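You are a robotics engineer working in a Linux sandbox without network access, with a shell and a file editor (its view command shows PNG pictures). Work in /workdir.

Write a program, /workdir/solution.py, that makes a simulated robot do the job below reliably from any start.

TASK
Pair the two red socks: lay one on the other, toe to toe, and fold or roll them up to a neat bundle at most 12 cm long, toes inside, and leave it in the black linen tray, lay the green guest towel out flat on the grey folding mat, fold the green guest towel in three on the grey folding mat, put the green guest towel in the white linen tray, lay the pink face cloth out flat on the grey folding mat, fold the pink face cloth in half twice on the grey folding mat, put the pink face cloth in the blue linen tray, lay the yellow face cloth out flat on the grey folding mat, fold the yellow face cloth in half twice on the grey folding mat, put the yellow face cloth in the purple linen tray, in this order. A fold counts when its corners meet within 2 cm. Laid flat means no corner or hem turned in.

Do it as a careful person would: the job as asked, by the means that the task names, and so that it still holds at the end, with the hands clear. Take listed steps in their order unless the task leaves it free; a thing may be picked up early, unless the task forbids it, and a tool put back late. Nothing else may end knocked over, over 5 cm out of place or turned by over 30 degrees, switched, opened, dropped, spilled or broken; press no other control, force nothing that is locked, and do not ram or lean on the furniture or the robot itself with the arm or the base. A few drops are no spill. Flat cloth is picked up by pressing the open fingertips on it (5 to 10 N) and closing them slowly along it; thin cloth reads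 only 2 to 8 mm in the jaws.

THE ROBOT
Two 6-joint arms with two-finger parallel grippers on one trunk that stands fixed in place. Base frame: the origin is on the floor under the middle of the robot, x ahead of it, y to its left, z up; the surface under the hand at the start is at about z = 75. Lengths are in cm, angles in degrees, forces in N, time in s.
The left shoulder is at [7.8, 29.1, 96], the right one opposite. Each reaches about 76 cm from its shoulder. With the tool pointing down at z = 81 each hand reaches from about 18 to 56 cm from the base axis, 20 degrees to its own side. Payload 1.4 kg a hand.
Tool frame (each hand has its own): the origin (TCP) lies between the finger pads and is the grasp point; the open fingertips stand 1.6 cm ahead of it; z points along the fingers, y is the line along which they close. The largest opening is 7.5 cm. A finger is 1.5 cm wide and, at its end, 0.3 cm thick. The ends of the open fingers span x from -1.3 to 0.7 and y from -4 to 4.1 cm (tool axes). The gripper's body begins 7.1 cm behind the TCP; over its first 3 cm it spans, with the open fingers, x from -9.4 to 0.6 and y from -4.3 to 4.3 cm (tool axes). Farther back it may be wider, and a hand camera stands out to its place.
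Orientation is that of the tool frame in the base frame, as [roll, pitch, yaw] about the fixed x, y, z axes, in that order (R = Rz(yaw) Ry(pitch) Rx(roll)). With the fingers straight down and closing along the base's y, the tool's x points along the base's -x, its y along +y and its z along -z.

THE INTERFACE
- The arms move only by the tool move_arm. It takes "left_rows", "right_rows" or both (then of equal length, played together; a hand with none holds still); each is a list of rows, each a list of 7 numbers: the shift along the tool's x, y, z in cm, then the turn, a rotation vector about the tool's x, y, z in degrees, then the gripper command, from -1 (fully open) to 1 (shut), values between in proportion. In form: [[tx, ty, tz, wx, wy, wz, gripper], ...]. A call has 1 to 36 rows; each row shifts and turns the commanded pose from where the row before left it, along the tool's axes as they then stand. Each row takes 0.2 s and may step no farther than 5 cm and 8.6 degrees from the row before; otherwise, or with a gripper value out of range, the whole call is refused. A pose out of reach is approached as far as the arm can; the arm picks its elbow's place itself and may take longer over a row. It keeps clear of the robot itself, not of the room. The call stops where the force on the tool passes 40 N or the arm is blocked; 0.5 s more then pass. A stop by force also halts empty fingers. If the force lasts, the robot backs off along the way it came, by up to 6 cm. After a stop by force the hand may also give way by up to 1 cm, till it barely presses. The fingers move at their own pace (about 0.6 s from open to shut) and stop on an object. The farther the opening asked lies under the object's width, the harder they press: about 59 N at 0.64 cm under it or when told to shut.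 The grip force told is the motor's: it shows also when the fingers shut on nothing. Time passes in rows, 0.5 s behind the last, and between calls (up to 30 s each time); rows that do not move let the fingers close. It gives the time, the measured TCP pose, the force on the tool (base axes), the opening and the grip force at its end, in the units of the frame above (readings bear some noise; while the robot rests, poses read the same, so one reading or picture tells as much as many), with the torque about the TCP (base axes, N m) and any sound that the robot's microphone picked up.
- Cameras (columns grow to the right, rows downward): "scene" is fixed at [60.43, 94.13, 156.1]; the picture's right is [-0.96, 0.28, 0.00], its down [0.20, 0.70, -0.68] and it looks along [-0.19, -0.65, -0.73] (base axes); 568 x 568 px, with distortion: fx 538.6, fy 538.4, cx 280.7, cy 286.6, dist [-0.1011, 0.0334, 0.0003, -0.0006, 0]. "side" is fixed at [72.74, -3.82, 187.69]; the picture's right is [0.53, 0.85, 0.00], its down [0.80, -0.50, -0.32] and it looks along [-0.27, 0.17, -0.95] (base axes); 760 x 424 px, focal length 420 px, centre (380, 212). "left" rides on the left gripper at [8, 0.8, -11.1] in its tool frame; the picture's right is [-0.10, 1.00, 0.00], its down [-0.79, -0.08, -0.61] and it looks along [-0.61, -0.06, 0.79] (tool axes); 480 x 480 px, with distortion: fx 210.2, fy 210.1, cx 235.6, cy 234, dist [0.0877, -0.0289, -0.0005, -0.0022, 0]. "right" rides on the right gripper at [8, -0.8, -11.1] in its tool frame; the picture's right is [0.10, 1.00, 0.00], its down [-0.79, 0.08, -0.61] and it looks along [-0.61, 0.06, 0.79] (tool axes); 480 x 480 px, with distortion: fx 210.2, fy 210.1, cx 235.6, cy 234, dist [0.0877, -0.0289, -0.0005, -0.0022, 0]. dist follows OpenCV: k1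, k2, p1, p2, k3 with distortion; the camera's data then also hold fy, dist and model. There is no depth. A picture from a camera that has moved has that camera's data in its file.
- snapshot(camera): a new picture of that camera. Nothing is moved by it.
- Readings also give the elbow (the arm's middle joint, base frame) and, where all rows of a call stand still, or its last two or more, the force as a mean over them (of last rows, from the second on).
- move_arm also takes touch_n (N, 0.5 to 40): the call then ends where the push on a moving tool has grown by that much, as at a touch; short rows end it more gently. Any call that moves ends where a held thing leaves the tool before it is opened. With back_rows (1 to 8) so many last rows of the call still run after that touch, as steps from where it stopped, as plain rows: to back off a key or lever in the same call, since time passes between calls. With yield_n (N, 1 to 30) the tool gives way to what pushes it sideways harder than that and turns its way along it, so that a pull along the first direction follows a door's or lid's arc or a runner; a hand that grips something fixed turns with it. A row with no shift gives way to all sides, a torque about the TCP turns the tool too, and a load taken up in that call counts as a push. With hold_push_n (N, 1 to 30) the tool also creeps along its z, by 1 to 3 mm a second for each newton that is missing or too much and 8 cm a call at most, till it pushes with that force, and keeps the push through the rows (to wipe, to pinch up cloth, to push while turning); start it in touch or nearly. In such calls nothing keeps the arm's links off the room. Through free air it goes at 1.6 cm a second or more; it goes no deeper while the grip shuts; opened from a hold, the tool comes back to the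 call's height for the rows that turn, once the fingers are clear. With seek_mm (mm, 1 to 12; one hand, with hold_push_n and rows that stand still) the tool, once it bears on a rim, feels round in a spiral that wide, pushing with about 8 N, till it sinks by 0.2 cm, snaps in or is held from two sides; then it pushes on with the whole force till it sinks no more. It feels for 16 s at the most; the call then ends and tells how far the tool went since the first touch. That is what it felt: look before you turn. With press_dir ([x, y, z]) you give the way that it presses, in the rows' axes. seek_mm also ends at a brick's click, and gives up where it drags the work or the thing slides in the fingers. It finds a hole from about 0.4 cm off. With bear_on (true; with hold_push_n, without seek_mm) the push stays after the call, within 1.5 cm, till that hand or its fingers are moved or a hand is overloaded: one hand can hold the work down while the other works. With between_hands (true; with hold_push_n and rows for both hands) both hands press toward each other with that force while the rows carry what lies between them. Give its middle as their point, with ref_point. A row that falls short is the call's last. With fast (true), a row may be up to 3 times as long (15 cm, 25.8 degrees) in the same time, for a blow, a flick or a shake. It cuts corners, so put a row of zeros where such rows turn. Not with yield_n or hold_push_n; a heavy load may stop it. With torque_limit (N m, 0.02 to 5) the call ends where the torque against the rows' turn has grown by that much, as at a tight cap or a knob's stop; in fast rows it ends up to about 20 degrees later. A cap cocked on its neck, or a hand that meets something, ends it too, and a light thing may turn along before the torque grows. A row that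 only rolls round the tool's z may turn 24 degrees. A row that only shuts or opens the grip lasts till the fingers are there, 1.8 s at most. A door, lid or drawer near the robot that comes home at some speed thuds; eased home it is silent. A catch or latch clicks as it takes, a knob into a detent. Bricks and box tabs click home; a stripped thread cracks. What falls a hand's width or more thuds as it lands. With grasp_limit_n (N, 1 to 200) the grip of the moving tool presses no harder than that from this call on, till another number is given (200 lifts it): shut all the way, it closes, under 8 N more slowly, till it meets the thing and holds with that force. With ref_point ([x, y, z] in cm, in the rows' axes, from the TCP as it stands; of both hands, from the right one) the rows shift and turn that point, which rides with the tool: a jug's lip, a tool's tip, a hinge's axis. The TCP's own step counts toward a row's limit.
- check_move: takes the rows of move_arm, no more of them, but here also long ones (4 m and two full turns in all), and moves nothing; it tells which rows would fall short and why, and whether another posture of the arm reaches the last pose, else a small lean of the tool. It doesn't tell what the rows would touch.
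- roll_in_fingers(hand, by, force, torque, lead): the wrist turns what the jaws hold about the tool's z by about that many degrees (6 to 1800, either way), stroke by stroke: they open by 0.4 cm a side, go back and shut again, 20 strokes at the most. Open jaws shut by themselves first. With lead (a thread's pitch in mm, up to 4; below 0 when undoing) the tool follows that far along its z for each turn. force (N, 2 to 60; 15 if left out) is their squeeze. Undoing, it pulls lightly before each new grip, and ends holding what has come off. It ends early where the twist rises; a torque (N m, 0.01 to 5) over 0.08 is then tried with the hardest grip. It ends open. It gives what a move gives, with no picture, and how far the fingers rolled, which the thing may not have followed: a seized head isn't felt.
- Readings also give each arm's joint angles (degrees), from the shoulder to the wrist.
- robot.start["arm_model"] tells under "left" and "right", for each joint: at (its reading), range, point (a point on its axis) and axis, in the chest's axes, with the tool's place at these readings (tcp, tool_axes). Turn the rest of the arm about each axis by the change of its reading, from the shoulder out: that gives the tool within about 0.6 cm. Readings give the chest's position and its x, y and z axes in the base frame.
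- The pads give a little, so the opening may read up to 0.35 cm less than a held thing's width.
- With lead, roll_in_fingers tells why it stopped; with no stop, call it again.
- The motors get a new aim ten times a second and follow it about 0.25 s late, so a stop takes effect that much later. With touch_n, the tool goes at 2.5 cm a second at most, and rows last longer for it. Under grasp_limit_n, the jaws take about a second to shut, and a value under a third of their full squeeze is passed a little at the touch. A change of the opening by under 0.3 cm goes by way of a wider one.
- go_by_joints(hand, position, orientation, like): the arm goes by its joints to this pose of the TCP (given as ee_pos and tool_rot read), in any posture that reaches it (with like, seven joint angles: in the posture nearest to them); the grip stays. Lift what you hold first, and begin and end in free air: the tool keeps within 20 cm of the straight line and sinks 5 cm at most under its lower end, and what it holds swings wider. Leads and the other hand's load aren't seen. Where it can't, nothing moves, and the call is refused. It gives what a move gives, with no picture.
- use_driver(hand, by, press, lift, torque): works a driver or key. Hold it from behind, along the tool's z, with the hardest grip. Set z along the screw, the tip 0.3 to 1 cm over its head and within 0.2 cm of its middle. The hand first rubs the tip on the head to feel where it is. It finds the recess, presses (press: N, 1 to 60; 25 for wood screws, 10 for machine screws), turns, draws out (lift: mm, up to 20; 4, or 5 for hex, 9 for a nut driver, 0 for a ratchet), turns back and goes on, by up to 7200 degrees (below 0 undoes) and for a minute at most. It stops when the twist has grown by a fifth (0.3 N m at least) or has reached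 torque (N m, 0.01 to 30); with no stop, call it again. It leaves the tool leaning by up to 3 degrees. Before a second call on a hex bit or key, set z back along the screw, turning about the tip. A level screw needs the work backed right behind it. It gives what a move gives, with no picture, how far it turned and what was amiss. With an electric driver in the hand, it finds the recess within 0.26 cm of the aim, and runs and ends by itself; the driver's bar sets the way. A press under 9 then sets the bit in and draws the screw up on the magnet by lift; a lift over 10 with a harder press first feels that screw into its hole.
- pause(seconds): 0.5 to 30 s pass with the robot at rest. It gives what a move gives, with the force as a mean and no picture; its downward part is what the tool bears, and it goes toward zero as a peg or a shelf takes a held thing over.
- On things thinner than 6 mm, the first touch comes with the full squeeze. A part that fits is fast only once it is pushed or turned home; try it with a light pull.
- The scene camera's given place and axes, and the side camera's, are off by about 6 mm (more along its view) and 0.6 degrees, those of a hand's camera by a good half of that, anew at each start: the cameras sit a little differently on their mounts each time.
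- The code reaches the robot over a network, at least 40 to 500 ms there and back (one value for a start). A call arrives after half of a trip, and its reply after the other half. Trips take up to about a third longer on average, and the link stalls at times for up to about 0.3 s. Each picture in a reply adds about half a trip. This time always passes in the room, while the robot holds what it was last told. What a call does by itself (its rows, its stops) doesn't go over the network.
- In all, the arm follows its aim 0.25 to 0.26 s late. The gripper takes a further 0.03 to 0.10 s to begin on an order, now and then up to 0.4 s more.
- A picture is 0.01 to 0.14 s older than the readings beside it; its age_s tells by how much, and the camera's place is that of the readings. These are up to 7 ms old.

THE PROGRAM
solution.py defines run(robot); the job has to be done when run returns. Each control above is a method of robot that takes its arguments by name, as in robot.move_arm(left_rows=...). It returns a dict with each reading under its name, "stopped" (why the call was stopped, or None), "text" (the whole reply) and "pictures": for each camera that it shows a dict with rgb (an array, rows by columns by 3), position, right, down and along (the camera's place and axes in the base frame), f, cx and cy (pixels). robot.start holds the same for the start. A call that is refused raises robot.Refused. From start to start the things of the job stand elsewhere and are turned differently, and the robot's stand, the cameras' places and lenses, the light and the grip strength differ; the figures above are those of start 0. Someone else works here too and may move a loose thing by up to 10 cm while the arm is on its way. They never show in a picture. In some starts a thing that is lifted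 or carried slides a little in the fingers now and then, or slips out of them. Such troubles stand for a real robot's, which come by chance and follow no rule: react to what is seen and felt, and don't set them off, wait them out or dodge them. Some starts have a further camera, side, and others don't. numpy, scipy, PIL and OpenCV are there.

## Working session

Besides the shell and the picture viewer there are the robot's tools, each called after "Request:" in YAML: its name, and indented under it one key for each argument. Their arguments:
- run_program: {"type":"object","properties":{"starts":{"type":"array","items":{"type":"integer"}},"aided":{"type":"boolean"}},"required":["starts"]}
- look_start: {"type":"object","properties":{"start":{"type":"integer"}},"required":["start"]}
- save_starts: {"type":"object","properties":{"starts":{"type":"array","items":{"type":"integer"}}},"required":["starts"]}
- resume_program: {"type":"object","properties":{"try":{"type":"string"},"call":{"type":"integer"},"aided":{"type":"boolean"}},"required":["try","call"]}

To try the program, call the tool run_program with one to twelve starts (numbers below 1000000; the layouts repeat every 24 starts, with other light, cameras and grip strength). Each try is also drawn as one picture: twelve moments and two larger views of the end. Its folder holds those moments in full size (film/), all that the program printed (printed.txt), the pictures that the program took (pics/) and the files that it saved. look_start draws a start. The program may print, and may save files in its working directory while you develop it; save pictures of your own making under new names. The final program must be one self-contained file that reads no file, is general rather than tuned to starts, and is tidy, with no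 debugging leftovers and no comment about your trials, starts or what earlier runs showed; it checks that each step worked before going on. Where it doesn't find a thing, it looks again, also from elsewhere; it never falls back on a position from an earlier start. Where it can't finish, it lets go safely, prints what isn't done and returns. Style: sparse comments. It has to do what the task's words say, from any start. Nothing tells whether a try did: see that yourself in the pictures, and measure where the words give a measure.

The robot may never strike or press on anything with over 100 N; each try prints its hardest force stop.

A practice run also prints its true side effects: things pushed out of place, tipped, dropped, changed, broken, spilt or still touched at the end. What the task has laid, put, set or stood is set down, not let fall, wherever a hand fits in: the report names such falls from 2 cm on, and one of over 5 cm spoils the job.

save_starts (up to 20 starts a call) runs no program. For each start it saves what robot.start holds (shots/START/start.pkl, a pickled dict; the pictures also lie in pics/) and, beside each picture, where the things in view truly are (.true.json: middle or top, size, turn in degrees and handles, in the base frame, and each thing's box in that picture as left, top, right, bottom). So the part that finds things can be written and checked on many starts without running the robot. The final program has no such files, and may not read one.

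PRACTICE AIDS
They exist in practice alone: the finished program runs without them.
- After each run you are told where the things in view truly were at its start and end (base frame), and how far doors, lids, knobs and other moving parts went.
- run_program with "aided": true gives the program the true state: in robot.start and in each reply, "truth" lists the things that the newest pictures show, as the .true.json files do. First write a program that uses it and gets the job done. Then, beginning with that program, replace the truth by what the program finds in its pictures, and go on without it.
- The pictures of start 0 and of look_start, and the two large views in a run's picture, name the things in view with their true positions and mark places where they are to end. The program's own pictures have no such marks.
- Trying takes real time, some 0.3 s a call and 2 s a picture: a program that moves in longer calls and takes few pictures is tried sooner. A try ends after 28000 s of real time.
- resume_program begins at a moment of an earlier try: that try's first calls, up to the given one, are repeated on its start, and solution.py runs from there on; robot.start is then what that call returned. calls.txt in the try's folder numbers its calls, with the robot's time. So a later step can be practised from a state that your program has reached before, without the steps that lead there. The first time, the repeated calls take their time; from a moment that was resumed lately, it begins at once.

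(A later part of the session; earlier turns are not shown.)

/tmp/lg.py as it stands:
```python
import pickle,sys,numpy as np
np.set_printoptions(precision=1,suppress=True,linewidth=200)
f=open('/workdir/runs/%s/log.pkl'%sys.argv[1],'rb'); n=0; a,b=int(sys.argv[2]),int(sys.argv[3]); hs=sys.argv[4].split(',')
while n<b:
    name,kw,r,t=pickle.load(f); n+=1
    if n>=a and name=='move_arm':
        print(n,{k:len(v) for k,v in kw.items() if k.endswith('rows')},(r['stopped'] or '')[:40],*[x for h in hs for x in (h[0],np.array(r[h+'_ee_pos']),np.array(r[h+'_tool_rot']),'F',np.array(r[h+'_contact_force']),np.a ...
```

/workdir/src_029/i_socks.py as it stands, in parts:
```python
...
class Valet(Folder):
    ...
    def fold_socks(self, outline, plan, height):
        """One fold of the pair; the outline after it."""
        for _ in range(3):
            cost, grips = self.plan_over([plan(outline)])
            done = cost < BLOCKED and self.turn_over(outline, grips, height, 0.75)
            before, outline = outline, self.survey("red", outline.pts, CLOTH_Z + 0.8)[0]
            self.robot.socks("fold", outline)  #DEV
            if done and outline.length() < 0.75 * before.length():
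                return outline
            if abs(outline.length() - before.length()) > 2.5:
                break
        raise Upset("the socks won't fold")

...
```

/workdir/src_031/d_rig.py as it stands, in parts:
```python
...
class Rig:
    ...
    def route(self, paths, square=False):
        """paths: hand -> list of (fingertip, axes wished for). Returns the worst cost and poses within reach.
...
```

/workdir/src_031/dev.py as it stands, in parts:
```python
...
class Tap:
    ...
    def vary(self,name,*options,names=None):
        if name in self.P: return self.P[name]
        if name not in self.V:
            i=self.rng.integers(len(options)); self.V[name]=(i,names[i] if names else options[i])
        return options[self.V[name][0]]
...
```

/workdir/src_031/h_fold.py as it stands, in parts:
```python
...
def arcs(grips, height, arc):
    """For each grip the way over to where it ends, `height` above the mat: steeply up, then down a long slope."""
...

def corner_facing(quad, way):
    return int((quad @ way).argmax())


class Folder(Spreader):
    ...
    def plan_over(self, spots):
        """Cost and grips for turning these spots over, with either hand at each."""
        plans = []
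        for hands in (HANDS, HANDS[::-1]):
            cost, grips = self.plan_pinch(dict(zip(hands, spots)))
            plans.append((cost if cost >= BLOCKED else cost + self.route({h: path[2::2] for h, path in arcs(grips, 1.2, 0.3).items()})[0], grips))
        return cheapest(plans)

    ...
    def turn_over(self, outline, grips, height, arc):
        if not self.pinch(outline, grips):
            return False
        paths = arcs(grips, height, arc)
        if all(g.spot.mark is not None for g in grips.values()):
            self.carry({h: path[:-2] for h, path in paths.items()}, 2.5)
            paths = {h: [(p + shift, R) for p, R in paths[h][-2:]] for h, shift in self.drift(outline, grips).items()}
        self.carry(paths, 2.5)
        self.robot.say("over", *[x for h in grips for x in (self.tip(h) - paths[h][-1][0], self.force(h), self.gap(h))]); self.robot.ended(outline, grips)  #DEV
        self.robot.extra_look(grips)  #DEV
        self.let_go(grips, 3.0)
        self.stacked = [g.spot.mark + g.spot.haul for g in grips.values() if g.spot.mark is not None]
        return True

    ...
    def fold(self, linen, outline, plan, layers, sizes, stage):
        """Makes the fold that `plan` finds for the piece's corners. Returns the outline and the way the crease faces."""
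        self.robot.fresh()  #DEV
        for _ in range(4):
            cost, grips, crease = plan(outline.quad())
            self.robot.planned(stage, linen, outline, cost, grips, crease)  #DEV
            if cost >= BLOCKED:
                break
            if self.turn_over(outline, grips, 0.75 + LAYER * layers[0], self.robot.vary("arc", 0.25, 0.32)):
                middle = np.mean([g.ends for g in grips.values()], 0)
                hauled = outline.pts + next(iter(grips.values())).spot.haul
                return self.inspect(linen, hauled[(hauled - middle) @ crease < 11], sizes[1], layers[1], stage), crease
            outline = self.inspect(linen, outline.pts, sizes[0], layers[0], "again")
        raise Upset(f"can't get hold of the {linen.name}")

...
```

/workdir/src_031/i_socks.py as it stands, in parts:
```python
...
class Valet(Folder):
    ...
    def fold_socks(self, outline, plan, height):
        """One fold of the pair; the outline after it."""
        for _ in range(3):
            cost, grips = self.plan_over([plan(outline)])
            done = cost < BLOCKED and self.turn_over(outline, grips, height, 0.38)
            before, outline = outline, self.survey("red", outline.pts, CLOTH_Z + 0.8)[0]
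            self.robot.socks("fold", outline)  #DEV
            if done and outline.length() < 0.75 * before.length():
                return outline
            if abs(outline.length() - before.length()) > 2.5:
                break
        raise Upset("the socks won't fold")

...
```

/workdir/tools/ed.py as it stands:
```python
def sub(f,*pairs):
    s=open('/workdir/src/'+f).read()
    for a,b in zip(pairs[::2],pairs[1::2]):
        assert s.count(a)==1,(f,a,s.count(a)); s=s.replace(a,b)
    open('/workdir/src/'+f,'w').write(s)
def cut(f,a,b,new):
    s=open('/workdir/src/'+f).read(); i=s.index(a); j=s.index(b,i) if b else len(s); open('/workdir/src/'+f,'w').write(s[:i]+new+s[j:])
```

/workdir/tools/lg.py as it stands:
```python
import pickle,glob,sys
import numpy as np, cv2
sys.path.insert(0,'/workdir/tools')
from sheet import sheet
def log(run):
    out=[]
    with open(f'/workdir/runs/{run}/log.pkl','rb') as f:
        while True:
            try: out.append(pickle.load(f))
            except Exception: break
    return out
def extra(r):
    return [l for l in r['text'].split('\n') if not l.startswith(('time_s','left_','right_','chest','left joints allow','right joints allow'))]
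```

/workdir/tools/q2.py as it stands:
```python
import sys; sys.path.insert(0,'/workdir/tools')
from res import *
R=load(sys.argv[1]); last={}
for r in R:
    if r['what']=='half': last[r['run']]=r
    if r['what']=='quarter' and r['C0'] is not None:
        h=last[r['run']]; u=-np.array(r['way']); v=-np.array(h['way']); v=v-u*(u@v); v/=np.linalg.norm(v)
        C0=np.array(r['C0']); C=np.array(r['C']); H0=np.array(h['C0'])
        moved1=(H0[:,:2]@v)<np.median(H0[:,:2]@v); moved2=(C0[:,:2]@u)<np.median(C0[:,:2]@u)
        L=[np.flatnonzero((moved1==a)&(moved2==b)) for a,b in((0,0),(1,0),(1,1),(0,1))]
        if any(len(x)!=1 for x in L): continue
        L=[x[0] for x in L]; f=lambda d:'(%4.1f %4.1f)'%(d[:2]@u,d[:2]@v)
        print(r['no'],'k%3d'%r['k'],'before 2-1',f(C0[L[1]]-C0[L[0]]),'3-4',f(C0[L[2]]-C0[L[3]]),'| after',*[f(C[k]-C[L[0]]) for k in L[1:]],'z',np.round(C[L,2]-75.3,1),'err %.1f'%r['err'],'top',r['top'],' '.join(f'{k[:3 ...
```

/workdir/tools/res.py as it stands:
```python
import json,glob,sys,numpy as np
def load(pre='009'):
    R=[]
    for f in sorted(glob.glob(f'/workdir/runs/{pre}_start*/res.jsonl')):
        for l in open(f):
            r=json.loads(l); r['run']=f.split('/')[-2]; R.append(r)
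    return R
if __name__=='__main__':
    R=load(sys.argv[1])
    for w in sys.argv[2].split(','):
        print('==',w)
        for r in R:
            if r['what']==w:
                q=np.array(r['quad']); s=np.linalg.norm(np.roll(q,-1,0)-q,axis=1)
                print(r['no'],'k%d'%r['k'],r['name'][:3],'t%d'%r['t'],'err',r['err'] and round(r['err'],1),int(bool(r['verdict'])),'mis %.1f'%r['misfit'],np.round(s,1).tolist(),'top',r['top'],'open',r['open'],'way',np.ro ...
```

```bash
cd /workdir; cat /tmp/top.py; cat /tmp/q2.py; cat /tmp/third.py
```

```text
def top_corner(view, colour, quad, k, z, LEVEL=0.5, THR=0.62, LEN=45):
    """Where the top layer ends at corner k, by the shadows under its hems; and how rumpled it lies there."""
    axes, cell, margin = np.array([unit(quad[(k + s) % 4] - quad[k]) for s in (1, -1)]), 0.1, 12
    grid = quad[k] + cell * (np.indices((115, 115)).transpose(1, 2, 0) - margin) @ axes
    uv = view.project(raised(grid, z))
    shade = sample(np.log(view.rgb.sum(2, dtype=np.float32) + 12), uv)
    off = likeness(sample(view.ch, uv), colour) < 0.2
    runs, lines = [], 0
    for axis in (0, 1):
        dark = ndimage.gaussian_filter(shade, np.roll((1.5, 2.5), axis), order=np.roll((2, 0), axis))
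        noise = np.median(np.abs(dark[~off])) * 1.5
        edge = np.maximum(np.clip(dark / (LEVEL*0.01+3*noise) , 0, 1), off).astype(np.float32)
        edge = ndimage.maximum_filter1d(edge, 3, axis)
        lines = np.maximum(lines, edge)
        best = 0
        for slope in np.arange(-0.3, 0.31, 0.05):
            ray = cv2.line(np.zeros((2 * LEN + 1,) * 2, np.float32), (LEN, LEN), (2 * LEN, LEN + round(slope * LEN)), 1.0)
            best = np.maximum(best, cv2.filter2D(edge, -1, (ray.T if axis else ray) / ray.sum()))
        runs.append(best)
    score = np.minimum(*runs)[:62, :62]
    depth = np.indices(score.shape).sum(0)
    i, j = np.unravel_index(np.argmax((score > THR) * (depth + 25 * score)), score.shape)
    ripple = float((lines[i + 8:i + 45, j + 8:j + 45] > 0.9).mean())
    return grid[i, j], ripple, (shade, lines, i, j)
import json,glob,numpy as np,sys
np.set_printoptions(precision=1,suppress=True,linewidth=240,floatmode='fixed',sign=' ')
A={'left':[],'right':[]}
for f in sorted(glob.glob('runs/%s_start*/res.jsonl'%sys.argv[1])):
    R=[json.loads(l) for l in open(f)]
    for i,r in enumerate(R):
        if r['what']=='half' and r['C']:
            C0=np.array(r['C0'])[:,:2]; C=np.array(r['C'])[:,:2]; w=np.array(r['way']); s=np.array([-w[1],w[0]]); q0=np.array(r['q0'])
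            o=np.argsort(C0@w); st=o[:2][np.argsort(-C0[o[:2]]@s)]; mv=o[2:][np.argsort(-C0[o[2:]]@s)]; B=np.array([w,s]).T
            e=[x for x in R[max(0,i-3):i] if x['what']=='ended'][-1]; E=np.array(e['C'])
            for j,h in enumerate(('left','right')):
                p=[x for x in R[max(0,i-8):i] if x['what']=='pinch' and x['hand']==h][-1]
                d=[x for x in R[max(0,i-8):i] if x['what']=='drift' and x['hand']==h][-1]
                tip=np.array(e['tips'][h]); S,M=st[j],mv[j]; pt,ends,out=r['grips'][h]
                qs=q0[np.linalg.norm(q0-C0[S],axis=1).argmin()]; qm=q0[np.linalg.norm(q0-C0[M],axis=1).argmin()]
                seen=np.array(d['seen'] or [0,0])
                A[h].append(np.r_[(C0[S]-qs)@B,(C0[M]-qm)@B,(np.array(p['tip'][:2])-pt)@B,(tip[:2]-ends-seen)@B,(C[S]-C0[S]-seen)@B,(E[M,:2]-tip[:2])@B,E[M,2]-tip[2],(C[M]-tip[:2])@B,(C[M]-C[S])@B-[r['V']['short'],r['V']['tuck']],(out+180)%360-180,p['lean'],p['gap']])
print('stat-quad(2) mov-quad(2) pinch-point(2) tip-goal(2) drift-seen(2) held-tip(3) final-tip(2) err(2) out lean gap')
for h in A:
    a=np.array(A[h]); print(h); print(a[:14]); print('mean',a.mean(0)); print('sd  ',a.std(0)); print('corr x',np.array([np.corrcoef(a[:,k],a[:,15])[0,1] for k in range(a.shape[1])]))
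import json,glob,numpy as np,sys
np.set_printoptions(precision=1,suppress=True,linewidth=200)
for f in sorted(glob.glob('runs/%s_start*/res.jsonl'%sys.argv[1])):
    R=[json.loads(l) for l in open(f)]
    for i,r in enumerate(R):
        if r['what']=='third' and r['C']:
            w=np.array(r['way']); q0=np.array(r['q0']); C0=np.array(r['C0'])[:,:2]; C=np.array(r['C'])[:,:2]; q=np.array(r['quad'])
            p=np.array([1.,0])
            def pair(P,sel):
                P=P[sel]; return P[np.argsort(P@p)]@w
            o=np.argsort(C0@w); s0=np.argsort(q0@w); s=np.argsort(q@w); base=(q0[s0[:2]]@w).mean()
            e=[x for x in R[max(0,i-3):i] if x['what']=='ended']
            E=np.array(e[-1]['C'])[:,:2] if e else C
            print(r['no'],'k',r['k'],'crease1',pair(q0,s0[:2])-base,'flap',pair(C0,o[:2])-base,'end',pair(C0,o[2:])-base,'| held: flap',pair(E,o[:2])-base,'end',pair(E,o[2:])-base,'| cr1',pair(q,s[:2])-base,'end',pair(C,o[2:])-base,'flap',pair(C,o[:2])-base,'cr2',pair(q,s[2:])-base,'err',r['err'],'top',r['top'])
```

```bash
cd /workdir; diff src_029/h_fold.py src/h_fold.py | grep '^<' | cut -c1-240; diff src_029/f_hands.py src/f_hands.py | grep '^<' | cut -c1-240
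```

```text
< def arcs(grips, height, arc, count=9):
<     """For each grip the way over to where it ends, `height` above the mat."""
<         paths[h] = [(start + way * (1 - math.cos(t)) / 2 + UP * arc * norm(way) / 2 * math.sin(t), g.turned(t / math.pi))
<                     for t in np.linspace(0, math.pi, count + 1)[1:]]
<             paths[h][:count // 3 - 1] = [(p, g.turned(t)) for p, t in lifts]
<             plans.append((cost if cost >= BLOCKED else cost + self.route(arcs(grips, 1.2, 0.6, 3))[0], grips))
<                     goal + (inset - self.robot.vary("wide", 0.3, 0.9)) * along + (bite - self.robot.vary("past", 0.4, 0.9)) * out,
<             self.carry({h: path[:-3] for h, path in paths.items()}, 2.5)
<             paths = {h: [(p + shift, R) for p, R in paths[h][-3:]] for h, shift in self.drift(outline, grips).items()}
<             if self.turn_over(outline, grips, 0.75 + LAYER * layers[0], 0.55 + 0.05 * (len(grips) == 1)):
<             goals = np.roll(quad, -k, 0)[:1:-1] + self.robot.vary("tuck", 1.0, 1.3) * side + self.robot.vary("short", 0.0, 0.3) * outward(quad)[k]
<         return outline, quarter, 4, ((-spine, 0.0), (-crease, 1.5), (spine, 4.0), (crease, 5.0))
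<             goals = np.array([d, c]) + outward(quad)[k] * (third[0] + self.robot.vary("short", 0.8))
<                 goals = np.roll(quad, -k, 0)[:1:-1] + outward(quad)[k] * self.robot.vary("short", 0.3)
<         return outline, third, 3, ((perp(spine), 0.0), (-perp(spine), 0.0))
<         for (facing, penalty), dip, side in itertools.product(handles, (42, 34, 26), range(0, 4, 1 + (tray.size[0] > tray.size[1]))):
<             k, penalty = side_facing(quad, facing), penalty + (42 - dip) / 10
<             edge, out, opening = np.roll(quad, -k, 0)[:2].mean(0), outward(quad)[k], 6.0 * toward(dip)[0]
<             shortest, bite = wrap(tray.yaw + 90 * side - lie), self.robot.vary("sbite", 4.0, 4.6) + 0.4 * self.misses(edge)
<                 spot = Spot(edge - bite * out, heading(out), 8, opening, layers, dip, turn=turn, slide=bite + 1 - opening / 2)
<                     R, hang = grips[h].turned(1), ((spot.point - quad) @ out).max()
<                     cost += 2 * self.route({h: [(at(spot.ends - toward(way) * hang, MAT_Z + hang + 5), R),
<                                                 (at(spot.ends, MAT_Z + 1.5), tipped(toward(way), -20) @ R)]})[0]
<         drag, ends = self.robot.vary("drag", 0.5) + hang / 25, grip.ends - tray.centre
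<         peel = self.robot.vary("peel", 0.6)
<         up = [grip.tip + (peel * back + UP) * hang * t for t in (0.3, 0.6, 0.9)]
<         over = spaced([up[-1], at(up[-1], top), at(grip.ends - toward(way) * (hang + drag - 1), top)])
<         self.carry({h: [(p, grip.turned(t)) for p, t in zip(up + over, shares)]}, 3.5)
<         ahead, R = at(toward(way + turn), 0), rot([0, 0, turn]) @ grip.turned(1)
<         R2 = tipped(ahead[:2], -self.robot.vary("tilt", 20)) @ R
<         end = at(tray.centre, MAT_Z + 0.6 + 0.25 * layers) + rot([0, 0, turn]) @ at(ends, 0)
<         run, fall = ahead * (hang + drag - 1), UP * (hang - 1)
<         down = [(at(end - run, top), R)] + [(end - run * (1 - t - 0.3 * t * (1 - t)) + fall * (1 - t + 0.3 * t * (1 - t)),
<                                              between((end, R), (end, R2), t)[1]) for t in np.linspace(0, 1, 6)]
<         self.carry({h: down}, 2.0)
<                 self.robot.corner_looks(outline, [toward(way + a) for a in (45, -45)] if layers == 3 else [toward(way + 45 * np.sign(cross(*[handles[i][0] for i in (0, 1)])))])  #DEV
<     how far the whole piece is drawn along first, and `least` the opening at which the fingers stop."""
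<                  haul=(0, 0), least=0.0, slide=0.0, push=None, squeeze=9.0):
<         self.mark, self.haul, self.least, self.slide = mark, vec(*haul), least, slide
<         tips, Rs = raised(self.point + ways * (self.slide or self.opening / 2), MAT_Z + self.height), tipped(-ways, self.dip) @ tool_frame(yaw, lean)
<         cost = (0.5 * (off / max(self.give, 12)) ** 2 + (lean / 35) ** 2 + (twist / 200) ** 2
<     def scoop(self, grips):
<         """The outer finger slides in under all layers, like a spatula, before the jaws close."""
<         (h, g), = grips.items()
<         (p, R), slide = self.aim(h), at(toward(g.out), 0) * g.spot.slide
<         track = [(p - slide * t, R, self.grip[h]) for t in np.r_[0, 0, 0, np.linspace(0, 1, 7), 1]]
<         why = self.bear_down({h: track}, self.robot.vary("spush", 3.0), press_dir=[float(v) for v in -R[2]])
<         self.robot.say("slid", self.tip(h) - g.tip, self.force(h)); self.robot.track("slid", h); self.robot.extra_look(grips)  #DEV
<         closing = np.r_[np.linspace(self.grip[h], jaws(0.3), 6)[1:], [jaws(0.3)] * 3]
<         return why or self.play({h: [(*self.aim(h), grip) for grip in closing]}, grasp_limit_n=g.spot.squeeze)
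< 
<         why = self.scoop(grips) if any(g.spot.slide for g in grips.values()) else self.nip(grips)
```

```bash
cd /workdir; cat > /tmp/tr.py <<'E'
import json,glob,sys,numpy as np
np.set_printoptions(precision=1,suppress=True,linewidth=240,floatmode='fixed',sign=' ')
for f in sorted(glob.glob('/workdir/runs/%s*/res.jsonl'%sys.argv[1])):
    R=[json.loads(l) for l in open(f)]
    for i,r in enumerate(R):
        if r['what'] in('stowed','mat_quarter','mat_third') and r.get('C') and r.get('C0'):
            print(f.split('/')[-2],r['what'],r['name'],r['V'],'err',r['err'])
            g=list(r['grips'].values())[0]; out=g[2]; B=np.array([[np.cos(np.radians(out)),-np.sin(np.radians(out))],[np.sin(np.radians(out)),np.cos(np.radians(out))]])
            C0=np.array(r['C0']); o=np.argsort(C0[:,2]); print('   before',np.c_[(C0[o,:2]-g[0])@B,C0[o,2]-75.3].ravel(),'quad',((np.array(r['q0'])-g[0])@B).ravel())
            w=np.array(r['way']); B2=np.array([w,[-w[1],w[0]]]).T
            for t in R[max(0,i-6):i]:
                if t['what']=='track' and t['tag']!='stowed':
                    C=np.array(t['C'])[o]-t['tip']; print('   %6s'%t['tag'],np.c_[C[:,:2]@(B if t['tag'] in('shut','peek') else B2),C[:,2]].ravel())
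                if t['what']=='pinch': print('   gap',t['gap'])
            C=np.array(r['C'])[o]; q=np.array(r['quad']); print('   after ',np.c_[(C[:,:2]-q.mean(0))@B2,C[:,2]-75.3].ravel(),'quad',((q-q.mean(0))@B2).ravel())
E
python3 /tmp/tr.py 030 | head -120
```

```text
030_start100 stowed green guest towel {'sbite': 4.6, 'ahead': 0.3, 'spush': 3.0, 'drag': 0.5, 'peel': 0.6, 'tilt': 20, 'open': 3.5} err 8.411
   before [-19.3  11.0   1.3   4.5   6.0   1.7   2.9  -3.4   2.2 -21.4   0.2   2.5] quad [  5.5   5.9 -19.9  10.7 -22.2  -1.5   3.6  -7.2]
     slid [-22.4   7.2  -0.8   2.0   6.8  -0.4   2.1  -2.7   0.1 -22.4  -3.9   0.4]
   gap 1.28
     shut [-19.2  11.2  -0.7   3.0   6.3   2.8   2.5  -3.0   1.6 -21.2   0.4   0.5]
     hang [ -1.0  -2.3 -20.2  -4.4   3.3   4.3  -0.4  -4.2   1.1   1.7   2.0 -23.3]
     laid [-21.3  -0.4  -1.5   0.6   2.7   6.3   0.6  -5.0   0.0 -21.1   3.6  -0.9]
   after  [-12.7  -3.1   0.4  12.2  -5.7   3.1   9.5  -7.7   1.8 -12.5   0.9   0.8] quad [-10.7   8.6 -14.1  -1.9  10.6  -9.2  14.2   2.5]
030_start100 stowed pink face cloth {'sbite': 4.6, 'ahead': 0.3, 'spush': 3.0, 'drag': 0.5, 'peel': 0.6, 'tilt': 20, 'open': 3.5} err 8.647
   before [ 3.6  5.9  0.5  4.4  6.3  1.7  4.0  5.8  2.0  2.7  5.5  2.4] quad [ 4.6  6.6 -8.8  5.4 -7.7 -6.8  4.6 -6.6]
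     slid [ 3.7  5.4 -2.3  4.5  5.8 -1.1  4.0  5.4 -0.7  2.6  5.4 -0.3]
   gap 0.68
     shut [ 2.5  5.5 -0.7  2.6  5.9  0.8  2.3  5.7  1.2  1.0  5.8  0.8]
     hang [-1.1  7.5 -8.6 -0.6  5.9  1.4 -1.0  5.4  2.1 -1.8  5.6  0.7]
     laid [-6.5  6.4  0.7  0.9  5.8  1.3  0.6  5.5  1.7 -0.8  5.5  0.8]
   after  [-1.4  7.7  2.6  7.2  7.2  1.0  6.9  7.0  1.5  4.5  7.1  1.8] quad [ 8.2 -4.7  7.4  6.9 -9.7  6.5 -5.9 -8.7]
030_start100 stowed pink face cloth {'sbite': 4.0, 'ahead': 0.3, 'spush': 3.0, 'drag': 0.5, 'peel': 0.6, 'tilt': 20, 'open': 3.5} err 8.179
   before [ 3.2  5.8  0.3  3.7  6.1  1.0  3.9  6.5  1.8  2.4  5.2  2.4] quad [ 4.0  6.4 -9.2  5.8 -8.2 -6.6  4.0 -6.3]
     slid [ 3.3  5.4 -2.1  3.8  5.5 -1.4  4.0  6.0 -0.6  2.4  5.1 -0.1]
   gap 0.96
     shut [ 2.3  5.1 -0.6  2.5  5.5  0.4  2.4  6.2  1.1  1.1  5.3  0.8]
     hang [-1.0  8.4 -8.7  0.6  5.4  1.1 -0.1  6.3  1.9 -1.0  5.5  0.8]
     laid [-5.8  6.9  0.8  1.8  5.2  0.1  1.1  6.0  1.4 -0.2  5.2  0.7]
   after  [-1.0  7.6  2.9  7.0  6.1  0.4  7.1  6.7  1.3  5.1  6.2  1.8] quad [  8.3  -5.4   7.5   6.0 -10.5   7.2  -5.3  -7.8]
030_start101 stowed green guest towel {'sbite': 4.0, 'ahead': 0.3, 'spush': 3.0, 'drag': 0.5, 'peel': 0.6, 'tilt': 20, 'open': 3.5} err 3.476
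   before [-19.3  12.2   0.3   5.3   5.9   0.3   2.8  -5.2   0.9 -22.1  -0.0   0.9] quad [  4.9   6.0 -19.3  12.3 -22.9  -1.4   3.0  -7.2]
     slid [-22.9   9.1  -1.1   2.6   7.2  -1.1   2.0  -4.2  -0.5 -23.5  -3.5  -0.5]
   gap 0.79
     shut [-19.5  12.9  -1.2   3.6   5.1  -0.4   1.6  -4.1   0.2 -22.3   0.7  -0.6]
     hang [  2.3   9.5 -24.2   3.7   0.2  -1.3   1.2  -3.9  -0.5  -1.4   1.5 -25.0]
     laid [-22.2   9.9   1.1   1.8   6.1  -0.5   0.0  -4.2  -0.5 -24.4   0.1   1.5]
   after  [-11.5   7.6   2.5  12.7   4.3   0.4  10.7  -6.7   1.0 -13.6  -2.3   3.2] quad [-13.0   8.9 -13.7  -5.7  12.9  -7.9  13.7   4.7]
030_start101 stowed green guest towel {'sbite': 4.0, 'ahead': 0.3, 'spush': 3.0, 'drag': 0.5, 'peel': 0.6, 'tilt': 20, 'open': 2.0} err 3.239
   before [-20.2   8.5   0.6   4.3   6.8   1.1 -21.8  -1.8   1.7   3.1  -3.5   1.7] quad [  3.1  -6.8   4.8   5.7 -19.8   8.9 -24.5  -4.9]
     slid [21.1 -6.1 -1.4 -2.1 -7.2 -0.9 21.3  4.3 -0.3 -3.4  2.6 -0.5]
   gap 1.55
     shut [-20.1   8.6  -1.1   1.7   7.3   2.2 -21.6  -1.6  -0.1   2.7  -3.5   1.6]
     hang [  1.0  10.3 -17.3  -1.7   3.0   6.4  -4.8   5.2 -21.9   0.8  -4.3   0.3]
     laid [-18.1   8.7  -1.9   0.4   4.8   5.5 -22.9   0.3   1.1   1.5  -3.7   1.0]
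   after  [-10.0   6.1   0.0  11.9   4.2   3.0 -15.2  -3.1   2.3   9.8  -6.3   2.3] quad [ -9.8   8.6 -15.1  -2.9  10.7  -9.4  14.2   3.8]
030_start104 stowed pink face cloth {'sbite': 4.6, 'ahead': 0.3, 'spush': 3.0, 'drag': 0.5, 'peel': 0.6, 'tilt': 20, 'open': 2.0} err 6.719
   before [ 3.2  5.8  0.3  3.7  6.4  0.9  4.5  6.4  1.5  3.1  5.8  2.2] quad [ 4.6  6.5 -9.2  5.7 -8.2 -6.6  4.6 -6.5]
     slid [ 3.9  5.4 -1.9  4.4  5.8 -1.3  5.0  5.9 -0.7  3.4  5.5 -0.0]
   gap 1.16
     shut [ 3.4  5.3 -1.8  4.0  5.3 -0.9  4.2  6.0  0.5  1.5  5.9  2.8]
     hang [  3.0   5.6 -10.6   2.9   5.0   1.6   1.2   6.0   3.0  -2.2   5.4   2.0]
     laid [-3.4  5.0 -1.3  3.1  4.6  0.7  2.8  5.4  1.9  0.2  4.9  2.8]
   after  [-1.0  5.7  0.4  5.6  5.9  0.4  5.7  6.4  1.0  3.9  6.1  1.6] quad [ 6.8 -5.7  6.0  7.1 -6.9  5.6 -6.0 -6.9]
030_start108 stowed green guest towel {'sbite': 4.6, 'ahead': 0.3, 'spush': 3.0, 'drag': 0.5, 'peel': 0.6, 'tilt': 20, 'open': 2.0} err 2.581
   before [  3.0  -5.8   1.8   4.5   5.5   2.5 -21.3  -1.2   2.5 -19.3   9.3   2.9] quad [  3.6  -7.1   5.5   5.8 -19.7   9.9 -22.5  -1.9]
     slid [-3.3  5.2 -0.6 -2.2 -6.1  0.1 21.3  4.5  0.4 20.9 -6.3  0.7]
   gap 1.09
     shut [  3.0  -5.3  -0.4   1.5   5.5   1.7 -21.3  -1.2   0.7 -19.3   9.4   1.0]
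     hang [  2.3  -4.6   0.5  -1.6   4.3   3.8   0.1   1.5 -23.1  -2.8  11.8 -17.5]
     laid [  1.5  -4.8  -0.7   0.5   5.0   2.9 -22.5   1.4   0.3 -18.1  11.2   2.9]
   after  [  9.6  -8.4   1.1  13.7   1.8   3.2 -14.4  -0.9   2.0 -10.1   8.9   4.7] quad [-11.7  10.9 -14.2  -3.3  10.2  -9.7  15.8   2.1]
030_start109 stowed green guest towel {'sbite': 4.0, 'ahead': 0.3, 'spush': 3.0, 'drag': 0.5, 'peel': 0.6, 'tilt': 20, 'open': 3.5} err 9.847
   before [  3.7   5.2   1.8 -22.1  -1.8   2.1   2.7  -5.6   2.4 -20.6   9.0   2.5] quad [  3.1  -6.7   4.8   5.6 -21.3   9.3 -23.8  -2.6]
     slid [-2.4 -6.0 -0.3 21.9  4.3  0.3 -3.1  4.8  0.6 21.8 -6.7  0.7]
   gap 0.66
     shut [  0.7   5.9   0.7 -21.9  -1.4   0.4   2.0  -4.9   0.7 -20.4   9.5   0.8]
     hang [ -1.6   3.9   3.8  -1.4  -1.1 -24.7  -0.5  -6.1  -1.8  -3.1  10.6 -20.7]
     laid [  1.5   4.6   2.9 -18.0   1.2   1.1   1.4  -6.2  -0.3 -22.0   8.2  -1.1]
   after  [ 14.2   4.6   1.6  -7.2   1.1   3.2  12.3  -6.6   1.4 -11.0   8.1   0.8] quad [-10.9   8.2 -15.4  -4.4  11.6  -9.0  14.7   5.1]
030_start109 stowed pink face cloth {'sbite': 4.0, 'ahead': 0.3, 'spush': 3.0, 'drag': 0.5, 'peel': 0.6, 'tilt': 20, 'open': 2.0} err 18.376
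   before [ 2.9  4.8  0.3  4.1  5.7  0.6  3.7  6.6  1.5  2.3  6.5  2.9] quad [ 4.0 -6.6  4.0  6.6 -9.0  5.6 -7.8 -6.6]
     slid [ 2.9  4.4 -2.4  4.2  5.2 -1.6  3.8  6.3 -1.0  2.4  6.2  0.2]
   gap 0.62
     shut [ 2.7  4.6 -2.5  3.4  4.7 -0.1  2.9  6.1 -0.2  1.3  6.4  0.5]
     hang [ -2.3   6.8 -12.2   2.0   4.4   1.2   1.8   5.9   0.8  -7.1   7.9 -12.0]
     laid [-10.5   7.2   1.1   2.4   4.2   0.4   1.8   5.7   0.0 -15.0   7.7   0.7]
   after  [-2.7  8.0  3.1 10.8  5.0  0.4  9.9  6.6  0.9 -7.2  8.5  2.7] quad [ 10.8   6.3  -8.1   7.5 -11.8  -5.1   9.1  -8.7]
030_start113 stowed green guest towel {'sbite': 4.6, 'ahead': 0.3, 'spush': 3.0, 'drag': 0.5, 'peel': 0.6, 'tilt': 20, 'open': 3.5} err 6.44
   before [-18.7 -11.6   0.4   2.0   3.4   0.7 -21.7  -1.3   1.0   5.4  -5.7   1.1] quad [  3.6   7.2 -22.2   2.5 -18.5 -11.8   5.5  -5.9]
     slid [-19.9 -10.1  -1.5   1.7   2.7  -1.1 -22.1   0.4  -0.9   4.4  -5.8  -0.8]
   gap 1.18
     shut [-18.4 -11.8  -1.5   2.3   3.6  -0.2 -21.5  -1.5  -0.8   4.2  -3.3  -0.8]
     hang [  1.3  -7.2 -23.5   1.9   4.4  -0.5   1.3  -1.1 -23.3   3.7  -4.0   0.4]
     laid [-20.2  -8.1  -1.6   2.0   4.4  -0.9 -21.7  -2.2  -0.5   3.9  -4.9   0.1]
   after  [-12.1  -6.6   0.4  10.3   6.9   1.0 -13.5  -0.6   1.5  12.5  -4.8   0.6] quad [ 11.6   8.3 -13.8   5.8 -12.3  -9.4  14.5  -4.7]
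030_start113 stowed pink face cloth {'sbite': 4.6, 'ahead': 0.3, 'spush': 3.0, 'drag': 0.5, 'peel': 0.6, 'tilt': 20, 'open': 3.5} err 14.092
   before [ 3.2  5.1  0.4  4.5  6.4  0.7  4.0  4.7  1.0  2.9  6.1  1.9] quad [ 4.6 -6.6  4.6  6.6 -8.9  5.1 -7.7 -6.8]
     slid [ 2.9  5.0 -2.0  3.9  6.2 -1.8  3.6  4.6 -1.3  2.1  6.1 -0.5]
   gap 1.55
     shut [ 3.3  4.0 -1.6  3.8  5.2 -1.2  3.5  3.5 -0.8  1.5  6.2  1.5]
     hang [ -4.0   7.8 -10.9   3.1   5.5   2.0   2.5   4.3   2.1  -2.9   6.4   1.8]
     laid [-10.5   7.5   1.9   2.8   5.2   0.9   2.6   3.8   0.7  -0.5   6.2   3.1]
   after  [-5.0  8.1  3.7  8.5  7.4  0.4  8.9  5.5  0.4  6.4  7.3  1.3] quad [ 9.1  6.7 -8.7  6.1 -9.8 -8.7  9.4 -4.2]
030_start113 stowed pink face cloth {'sbite': 4.6, 'ahead': 0.3, 'spush': 3.0, 'drag': 0.5, 'peel': 0.6, 'tilt': 20, 'open': 2.0} err 2.5
   before [ 2.8  6.1  0.3  4.1  5.6  1.2  4.2  6.5  1.9  3.4  4.9  2.2] quad [ 4.6  6.4 -8.9  5.9 -8.3 -6.5  4.6 -6.4]
     slid [ 2.8  5.9 -2.0  4.0  5.3 -1.0  4.0  6.4 -0.4  3.0  4.7 -0.1]
   gap 1.35
     shut [ 2.4  5.7 -0.9  3.4  4.8  0.1  2.6  6.4  1.4  1.7  4.7  1.8]
     hang [  5.9   7.4 -10.7   1.4   6.1   0.9   1.1   7.0   2.0  -0.5   5.7   1.8]
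     laid [ 1.2  5.4 -1.6  2.3  5.1  1.6  1.5  6.6  2.1  0.7  5.2  2.2]
   after  [ 4.5  6.1  0.4  7.0  6.2  0.9  5.9  7.4  1.6  4.6  6.4  2.2] quad [ 7.3  6.6 -7.0  5.9 -6.2 -6.2  5.9 -6.4]
030_start115 stowed pink face cloth {'sbite': 4.6, 'ahead': 0.3, 'spush': 3.0, 'drag': 0.5, 'peel': 0.6, 'tilt': 20, 'open': 2.0} err 10.956
   before [ 3.2  5.1  0.3  4.0  6.6  0.8  4.0  5.1  1.0  3.0  6.1  2.7] quad [ 4.6 -6.9  4.6  6.9 -8.4  6.1 -7.9 -6.1]
     slid [ 1.8  5.3 -2.0  2.3  7.1 -1.1  2.6  5.3 -1.2  1.2  6.2  0.5]
   gap 0.78
     shut [ 2.1  4.3 -0.7  3.0  5.9  0.7  2.5  4.1  0.7  0.9  6.0  1.9]
     hang [  1.7   8.9 -10.6   0.1   8.0   1.1   0.2   5.9   1.2  -3.1   7.0   0.0]
     laid [-6.5  8.6 -0.3  1.8  7.9 -0.0  1.7  5.7  1.0 -0.5  7.7  0.5]
   after  [-7.1  8.9  1.6  1.6  8.1  0.4  3.4  5.6  0.9 -0.4  8.4  1.9] quad [ 3.8 -5.8  3.0  5.5 -2.6  7.0 -4.1 -6.6]
030_start118 stowed green guest towel {'sbite': 4.0, 'ahead': 0.3, 'spush': 3.0, 'drag': 0.5, 'peel': 0.6, 'tilt': 20, 'open': 3.5} err 7.001
   before [-22.4  -3.4   1.6   2.4   2.7   2.1 -21.6   7.1   3.4   2.1  -6.0   3.8] quad [  4.8   5.6 -22.1   7.7 -22.9  -4.6   3.1  -6.7]
     slid [-22.8  -7.5   0.1   0.6   2.7   0.6 -23.8   3.0   1.9   1.9  -5.9   2.3]
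   gap 1.26
     shut [-21.8  -3.5   0.1   1.1   2.2   1.7 -20.9   6.6   2.1   2.8  -5.8   2.1]
     hang [  2.1   0.0 -21.9   0.1   0.0   2.8  -0.7  -0.6 -20.4   2.3  -5.7  -3.8]
     laid [-20.6   0.3  -1.1   2.0   0.4   2.5 -20.8  -2.8  -0.1   0.5  -7.3  -0.6]
   after  [-12.4   0.5   0.4  11.7   1.3   3.2 -12.6  -2.6   1.4   9.5  -6.9   0.4] quad [-14.0   7.3 -12.3  -6.2  13.3  -5.6  12.9   4.4]
030_start118 stowed pink face cloth {'sbite': 4.0, 'ahead': 0.3, 'spush': 3.0, 'drag': 0.5, 'peel': 0.6, 'tilt': 20, 'open': 2.0} err 14.8
   before [ 3.5  6.4  0.3  2.9  4.9  0.3  3.7  4.9  0.8  2.4  5.6  2.0] quad [ 4.0 -7.1  4.0  7.1 -9.5  6.0 -8.7 -6.5]
     slid [ 3.3  6.5 -2.4  2.8  5.2 -2.4  3.6  4.9 -1.9  2.2  5.8 -0.6]
   gap 0.86
     shut [ 2.5  6.6 -0.3  2.4  4.7 -0.9  2.6  4.6  0.2  1.0  5.8  0.2]
     hang [  1.6   5.6   0.7  -3.3   7.9 -13.4   1.1   3.8   0.6  -0.1   5.2  -0.0]
     laid [  2.3   4.9  -0.5 -11.4   7.5   1.0   2.2   2.9   0.0   0.8   4.7   0.0]
   after  [  2.9   4.7   0.4 -10.5   7.0   3.1   3.5   2.3   0.4   1.5   4.5   1.3] quad [ 3.3  5.7 -0.7  5.9 -5.6 -5.8  3.0 -5.8]Exception ignored on flushing sys.stdout:
BrokenPipeError: [Errno 32] Broken pipe
```

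```bash
cd /workdir; for r in 020 021 023 024 025 026 027 028; do echo "== $r"; ls -ld --time-style=full-iso runs/${r}_* | cut -c30-; head -2 runs/${r}_*/say.txt | cut -c1-150; tail -1 runs/${r}_*/say.txt | cut -c1-150; head -3 runs/${r}_*/calls.txt; wc -l runs/${r}_*/calls.txt; done; ls -la states; cat tools/state.py; grep -h "handle\|PLAN stow\|NOTE\|TRACK" runs/024_*/say.txt runs/020_*/say.txt | cut -c1-260
```

```text
== 020
 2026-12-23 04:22:10.728519491 +0000 runs/020_start74
[#4 157/8] SEE flat [[45.8,-24.7,75.6],[22.1,-22.3,75.6],[23.7,1.2,76.9],[47.4,-0.0,75.6]] [23.4,24.4,24.2,24.2] 76.9
[#4 157/9] PLAN half 1.61 ['right','left'] [1.0,-0.1] {'short': 0.3}
[#47 240/255] placed -1.98 0.6 0.95
1 4.3 s move_arm
2 4.5 s snapshot
3 6.9 s move_arm
113 runs/020_start74/calls.txt
== 021
 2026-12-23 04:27:47.592533700 +0000 runs/021_start74
[#4 157/9] SEE flat [[45.8,-24.7,75.6],[22.1,-22.3,75.6],[23.7,1.2,76.9],[47.4,-0.0,75.6]] [23.4,24.4,24.2,24.2] 76.9
[#4 157/10] PLAN half 1.61 ['right','left'] [1.0,-0.1] {'short': 0.3}
[#41 228/236] placed -0.84 -0.76 -0.21
1 4.3 s move_arm
2 4.5 s snapshot
3 6.9 s move_arm
107 runs/021_start74/calls.txt
== 023
 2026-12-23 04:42:49.056571722 +0000 runs/023_start74
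[#4 157/10]    cand [(0.72,0.4),(0.9,0.3),(0.77,0.3),(0.71,0.4)]
[#4 157/10] hold left [45.1,-2.4] 401.81 -96.81 right [43.7,-22.2] 349.15 105.85

1 4.3 s move_arm
2 4.5 s snapshot
3 6.9 s move_arm
122 runs/023_start74/calls.txt
== 024
 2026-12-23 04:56:53.996607360 +0000 runs/024_start74
[#4 157/7]    cand [(0.69,0.5),(0.9,0.2),(0.84,0.2),(0.78,0.5)]
[#4 157/7] hold left [45.2,-2.4] 404.21 -99.21 right [43.7,-22.3] 349.93 105.07
[#74 310/439] placed -1.41 -0.02 -0.35
1 4.3 s move_arm
2 4.5 s snapshot
3 6.9 s move_arm
140 runs/024_start74/calls.txt
== 025
 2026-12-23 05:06:39.032632036 +0000 runs/025_start74
[#2 268/3] NOTE again True [13.0,11.9,12.2,13.2] misfit 0.71 off 0.97 err None 0.27 79.9 [[23.7,-5.2,76.9],[23.8,-6.5,78.1],[22.5,-7.1,75.6],[22.9,-5.
[#4 272/9] tray purple True [44.2,31.4] 3.0 [0.1,-0.2]
[#23 303/93] placed -0.15 -0.44 -0.07
1 4.3 s move_arm
2 4.5 s snapshot
3 6.9 s move_arm
141 runs/025_start74/calls.txt
== 026
 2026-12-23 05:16:43.936657550 +0000 runs/026_start74
[#2 250/4] NOTE again True [11.1,25.8,12.0,24.7] misfit 1.45 off 1.29 err None None None None
[#2 250/4] PLAN quarter 0.24 ['right'] [0.1,-1.0] {'past': 0.0,'fbite': 4.0,'fdip': 38.0,'fpast': 0.5}
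[#15 272/68] NOTE quarter True [13.6,11.7,11.7,13.0] misfit 0.85 off 1.38 err None None None None
1 4.3 s move_arm
2 4.5 s snapshot
3 6.9 s move_arm
123 runs/026_start74/calls.txt
== 027
 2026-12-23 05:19:25.556664367 +0000 runs/027_start74
[#2 268/2] NOTE again True [13.0,11.9,12.2,13.2] misfit 0.7 off 0.99 err None 0.27 79.9 [[23.7,-5.2,76.9],[23.8,-6.5,78.1],[22.5,-7.1,75.6],[22.9,-5.7
[#4 273/8] close left [0.1,-0.1] 0.0 yaw/lean -47.76 0.0
[#13 294/66] SEE after [[42.5,4.0,76.0],[42.9,3.4,77.5],[27.8,-13.5,75.7],[29.4,-5.3,75.6]] [24.3,13.4,20.4,13.6] 78.7
1 4.3 s move_arm
2 4.5 s snapshot
3 6.9 s move_arm
131 runs/027_start74/calls.txt
== 028
 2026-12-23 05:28:38.872687704 +0000 runs/028_start74
[#2 268/3] NOTE again True [13.0,11.9,12.2,13.2] misfit 0.7 off 0.99 err None 0.27 79.9 [[23.7,-5.2,76.9],[23.8,-6.5,78.1],[22.5,-7.1,75.6],[22.9,-5.7
[#4 270/8] close right [-0.3,0.4] 0.0 yaw/lean 42.24 6.0
[#64 428/461] NOTE flat None [23.8,24.2,24.2,23.4] misfit 0.48 off 1.15 err None 0.99 76.7 [[47.2,-31.9,76.2],[23.0,-31.2,76.5],[23.0,-7.7,76.7],[46.4
1 4.3 s move_arm
2 4.5 s snapshot
3 6.9 s move_arm
182 runs/028_start74/calls.txt
total 56
drwxr-xr-x  2 agent agent 4096 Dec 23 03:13 .
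drwxr-xr-x 16 agent agent 4096 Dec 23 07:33 ..
-rw-r--r--  1 agent agent 8859 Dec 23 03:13 74.pkl
-rw-r--r--  1 agent agent 8859 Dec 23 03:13 76.pkl
-rw-r--r--  1 agent agent 8859 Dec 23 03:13 77.pkl
-rw-r--r--  1 agent agent 8859 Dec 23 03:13 84.pkl
"""state.py RUN CALL: the calibration as it stood at that call, by replaying the pictures"""
import sys,glob,pickle,json,numpy as np,cv2,os
sys.path.insert(0,'/workdir/tools')
from lg import log
G={}
exec(''.join(open(f'/workdir/src/{n}.py').read()+'\n' for n in 'a_base b_view c_world d_rig e_see f_hands'.split()),G)
def picture(f):
    d=json.load(open(f[:-4]+'.json')); d['rgb']=cv2.imread(f)[:,:,::-1]; return d
class Stub:
    def __init__(s,run):
        s.start=pickle.load(open('/workdir/shots/%d/start.pkl'%(int(run.split('start')[1])%24),'rb'))
        s.start['pictures']={c:picture(f'/workdir/runs/{run}/pics/000_{c}.png') for c in ('scene','left','right')}
def state(run,call):
    rig=G['Hands'](Stub(run)); rig.get_bearings()
    fs=iter(sorted([f for f in glob.glob(f'/workdir/runs/{run}/pics/*.png') if not os.path.basename(f).startswith('000')],key=lambda f:int(os.path.basename(f).split('_')[0]))); n={'left':0,'right':0}
    for name,kw,r,t in log(run)[:call]:
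        if name!='snapshot': rig.now=r; continue
        f=next(fs); c=kw['camera']; assert c in f; tips=c!='scene' and rig.gap(c)>7.3 and rig.reading(c)[0][2]>94 and n[c]<2
        if tips: n[c]+=1
        rig.view_of(c,picture(f),tips=tips)
    w=rig.world
    return dict(x=w.x.tolist(),info=w.info.astype(np.float32).tobytes(),cast={k:v.tolist() for k,v in w.cast.items()},fixed=w.fixed,trays={c:(None if t.centre is None else t.centre.tolist(),float(t.yaw)) for c,t in rig.trays.items()})
if __name__=='__main__':
    for a in sys.argv[1:]:
        run,call=a.split(':'); pre,no=run.split('_'); s=state(f'{pre}_start{no}',int(call)); pickle.dump(s,open(f'/workdir/states/{no}.pkl','wb')); print(a,np.round(s['x'][:9],2),np.round(s['x'][18:24],2),s['trays'])
[#17 190/102] NOTE flat None [24.2,24.0,24.0,24.1] misfit 1.13 off 0.52 err None 1.0 77.5 [[23.8,-31.0,75.8],[47.9,-30.1,75.6],[47.0,-5.6,75.6],[23.6,-7.7,77.5]]
[#30 224/199] NOTE flat None [23.5,24.1,24.0,24.2] misfit 0.63 off 1.02 err None 0.99 76.6 [[47.1,-30.1,75.6],[23.1,-31.0,76.6],[21.3,-8.0,75.6],[45.1,-5.6,75.6]]
[#42 249/270] NOTE half True [11.1,26.0,12.0,24.8] misfit 1.44 off 1.45 err 1.75 0.51 77.9 [[23.9,-29.7,77.2],[24.8,-31.2,76.5],[22.6,-7.2,75.6],[23.6,-5.9,77.9]]
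[#52 267/326] NOTE quarter True [13.1,11.9,12.3,13.3] misfit 0.74 off 1.05 err 2.25 0.27 79.9 [[23.7,-5.3,76.9],[23.8,-6.6,78.1],[22.5,-7.2,75.6],[22.9,-5.8,76.9]]
[#54 270/333] PLAN stow 0.1 ['left'] [-0.0,1.0] {'cbite': 5.0,'sdip': 9.0,'by': 'any'}
[#61 285/359] NOTE again True [13.1,11.8,12.0,13.0] misfit 0.68 off 0.83 err None 0.27 79.9 [[23.7,-5.3,76.9],[23.8,-6.6,78.1],[22.5,-7.2,75.6],[22.9,-5.8,76.9]]
[#61 285/359] PLAN stow 0.12 ['left'] [-0.0,1.0] {'cbite': 5.0,'sdip': 9.0,'by': 'any','squeeze': 9.0}
[#65 297/387] TRACK shut spread 3.6 [[-4.8,3.7,2.1],[-5.3,2.4,2.7],[-6.3,2.9,-0.7],[-5.5,3.8,1.3]]
[#69 303/414] TRACK hang spread 5.6 [[-5.9,0.9,3.3],[-5.8,-1.7,2.8],[-6.4,3.1,-0.1],[-6.6,0.8,2.4]]
[#70 305/425] TRACK laid spread 5.9 [[-5.8,1.4,3.0],[-5.7,-0.7,3.3],[-6.1,2.9,-1.3],[-6.3,2.2,2.1]]
[#74 310/439] NOTE stowed True [12.5,12.0,11.3,13.1] misfit 0.51 off 0.93 err 1.65 0.26 78.9 [[38.4,36.4,77.3],[38.0,34.8,78.2],[38.0,35.6,75.7],[37.7,36.4,77.0]]
[#74 310/439] TRACK stowed spread 2.6 [[0.4,0.6,1.9],[-0.0,-1.0,2.8],[-0.0,-0.2,0.3],[-0.3,0.6,1.6]]
[#16 186/90] NOTE half True [25.0,11.9,25.5,11.9] misfit 0.98 off 1.04 err 1.66 0.52 77.5 [[22.2,-21.2,77.2],[22.7,-22.7,75.6],[24.3,1.4,76.6],[25.8,2.1,77.5]]
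[#30 210/157] NOTE quarter True [13.1,12.6,12.2,12.8] misfit 1.05 off 0.85 err 2.62 0.28 80.0 [[24.4,1.0,77.2],[24.3,-0.2,78.2],[24.1,1.5,76.3],[25.1,2.3,76.7]]
[#34 216/167] PLAN stow 0.91 ['left'] [1.0,0.0] {'cbite': 4.6,'sdip': 8.0,'ahead': 0.0,'by': 'any'}
[#38 228/196] TRACK shut spread 3.2 [[-8.6,5.5,0.6],[-8.8,4.2,1.6],[-8.7,6.0,-0.4],[-7.8,6.8,0.1]]
[#42 232/226] TRACK hang spread 4.4 [[-0.4,8.2,-5.9],[-3.5,6.5,-7.1],[-0.1,7.3,-9.2],[0.3,8.5,-6.0]]
[#43 236/241] TRACK laid spread 3.4 [[-7.6,6.6,2.3],[-9.1,5.3,2.1],[-9.5,6.4,-0.4],[-7.2,7.0,2.1]]
[#47 240/255] NOTE stowed True [13.4,11.0,12.3,12.6] misfit 1.47 off 1.29 err 2.69 0.25 80.4 [[38.9,38.7,79.1],[37.3,37.4,79.0],[37.1,38.5,76.4],[39.3,39.2,78.9]]
[#47 240/255] TRACK stowed spread 3.4 [[0.8,0.2,3.7],[-0.9,-1.0,3.6],[-1.1,0.0,1.0],[1.1,0.8,3.5]]
```

```bash
cd /workdir; cat tools/ed.py; python3 - <<'E'
import sys; sys.path.insert(0,'tools')
from ed import *
old=open('src_029/h_fold.py').read()
a=old.index('def arcs('); b=old.index('def corner_facing')
cut('h_fold.py','def arcs(','def corner_facing',old[a:b])
sub('h_fold.py','self.route({h: path[2::2] for h, path in arcs(grips, 1.2, 0.3).items()})[0]','self.route(arcs(grips, 1.2, 0.6, 3))[0]',
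 'path[:-2]','path[:-3]','paths[h][-2:]','paths[h][-3:]','self.robot.vary("arc", 0.25, 0.32)','0.55 + 0.05 * (len(grips) == 1)')
sub('i_socks.py','height, 0.38)','height, 0.75)')
E
sed -n 1,30p src/h_fold.py; grep -n "0.75)" src/i_socks.py src_029/i_socks.py
```

```text
def sub(f,*pairs):
    s=open('/workdir/src/'+f).read()
    for a,b in zip(pairs[::2],pairs[1::2]):
        assert s.count(a)==1,(f,a,s.count(a)); s=s.replace(a,b)
    open('/workdir/src/'+f,'w').write(s)
def cut(f,a,b,new):
    s=open('/workdir/src/'+f).read(); i=s.index(a); j=s.index(b,i) if b else len(s); open('/workdir/src/'+f,'w').write(s[:i]+new+s[j:])
# ---------------------------------------------------------------- folding and putting away

BITE = 2.6  # from the cloth's edge to the inner finger
LAYER = 0.55
SKEWS = (10, 30, 45, 60, 75)  # how far from square to the edge the fingers may close on a corner
TOWEL_FLAP = 12.3  # by how much the first fold should shorten the towel
HAUL_Z, HAUL_SLACK = 12.0, 4.9  # a towel hauled at this height trails by that much


def arcs(grips, height, arc, count=9):
    """For each grip the way over to where it ends, `height` above the mat."""
    paths = {}
    for h, g in grips.items():
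        start = g.tip + at(g.spot.haul, 0)
        way = at(g.ends, MAT_Z + height) - start
        paths[h] = [(start + way * (1 - math.cos(t)) / 2 + UP * arc * norm(way) / 2 * math.sin(t), g.turned(t / math.pi))
                    for t in np.linspace(0, math.pi, count + 1)[1:]]
        if norm(g.spot.haul):
            lifts = [(g.tip + UP * 7 + at(unit(way) * 2.5, 0), 0), (start + UP * HAUL_Z + at(unit(way) * HAUL_SLACK, 0), 0),
                     (start + UP * 7.5 + at(unit(way) * 3.2, 0), 0.15)]
            paths[h][:count // 3 - 1] = [(p, g.turned(t)) for p, t in lifts]
    return paths


def corner_facing(quad, way):
    return int((quad @ way).argmax())


class Folder(Spreader):
    """Folds linen and lays it into its tray."""
src/i_socks.py:72:            done = cost < BLOCKED and self.turn_over(outline, grips, height, 0.75)
src_029/i_socks.py:72:            done = cost < BLOCKED and self.turn_over(outline, grips, height, 0.75)
```

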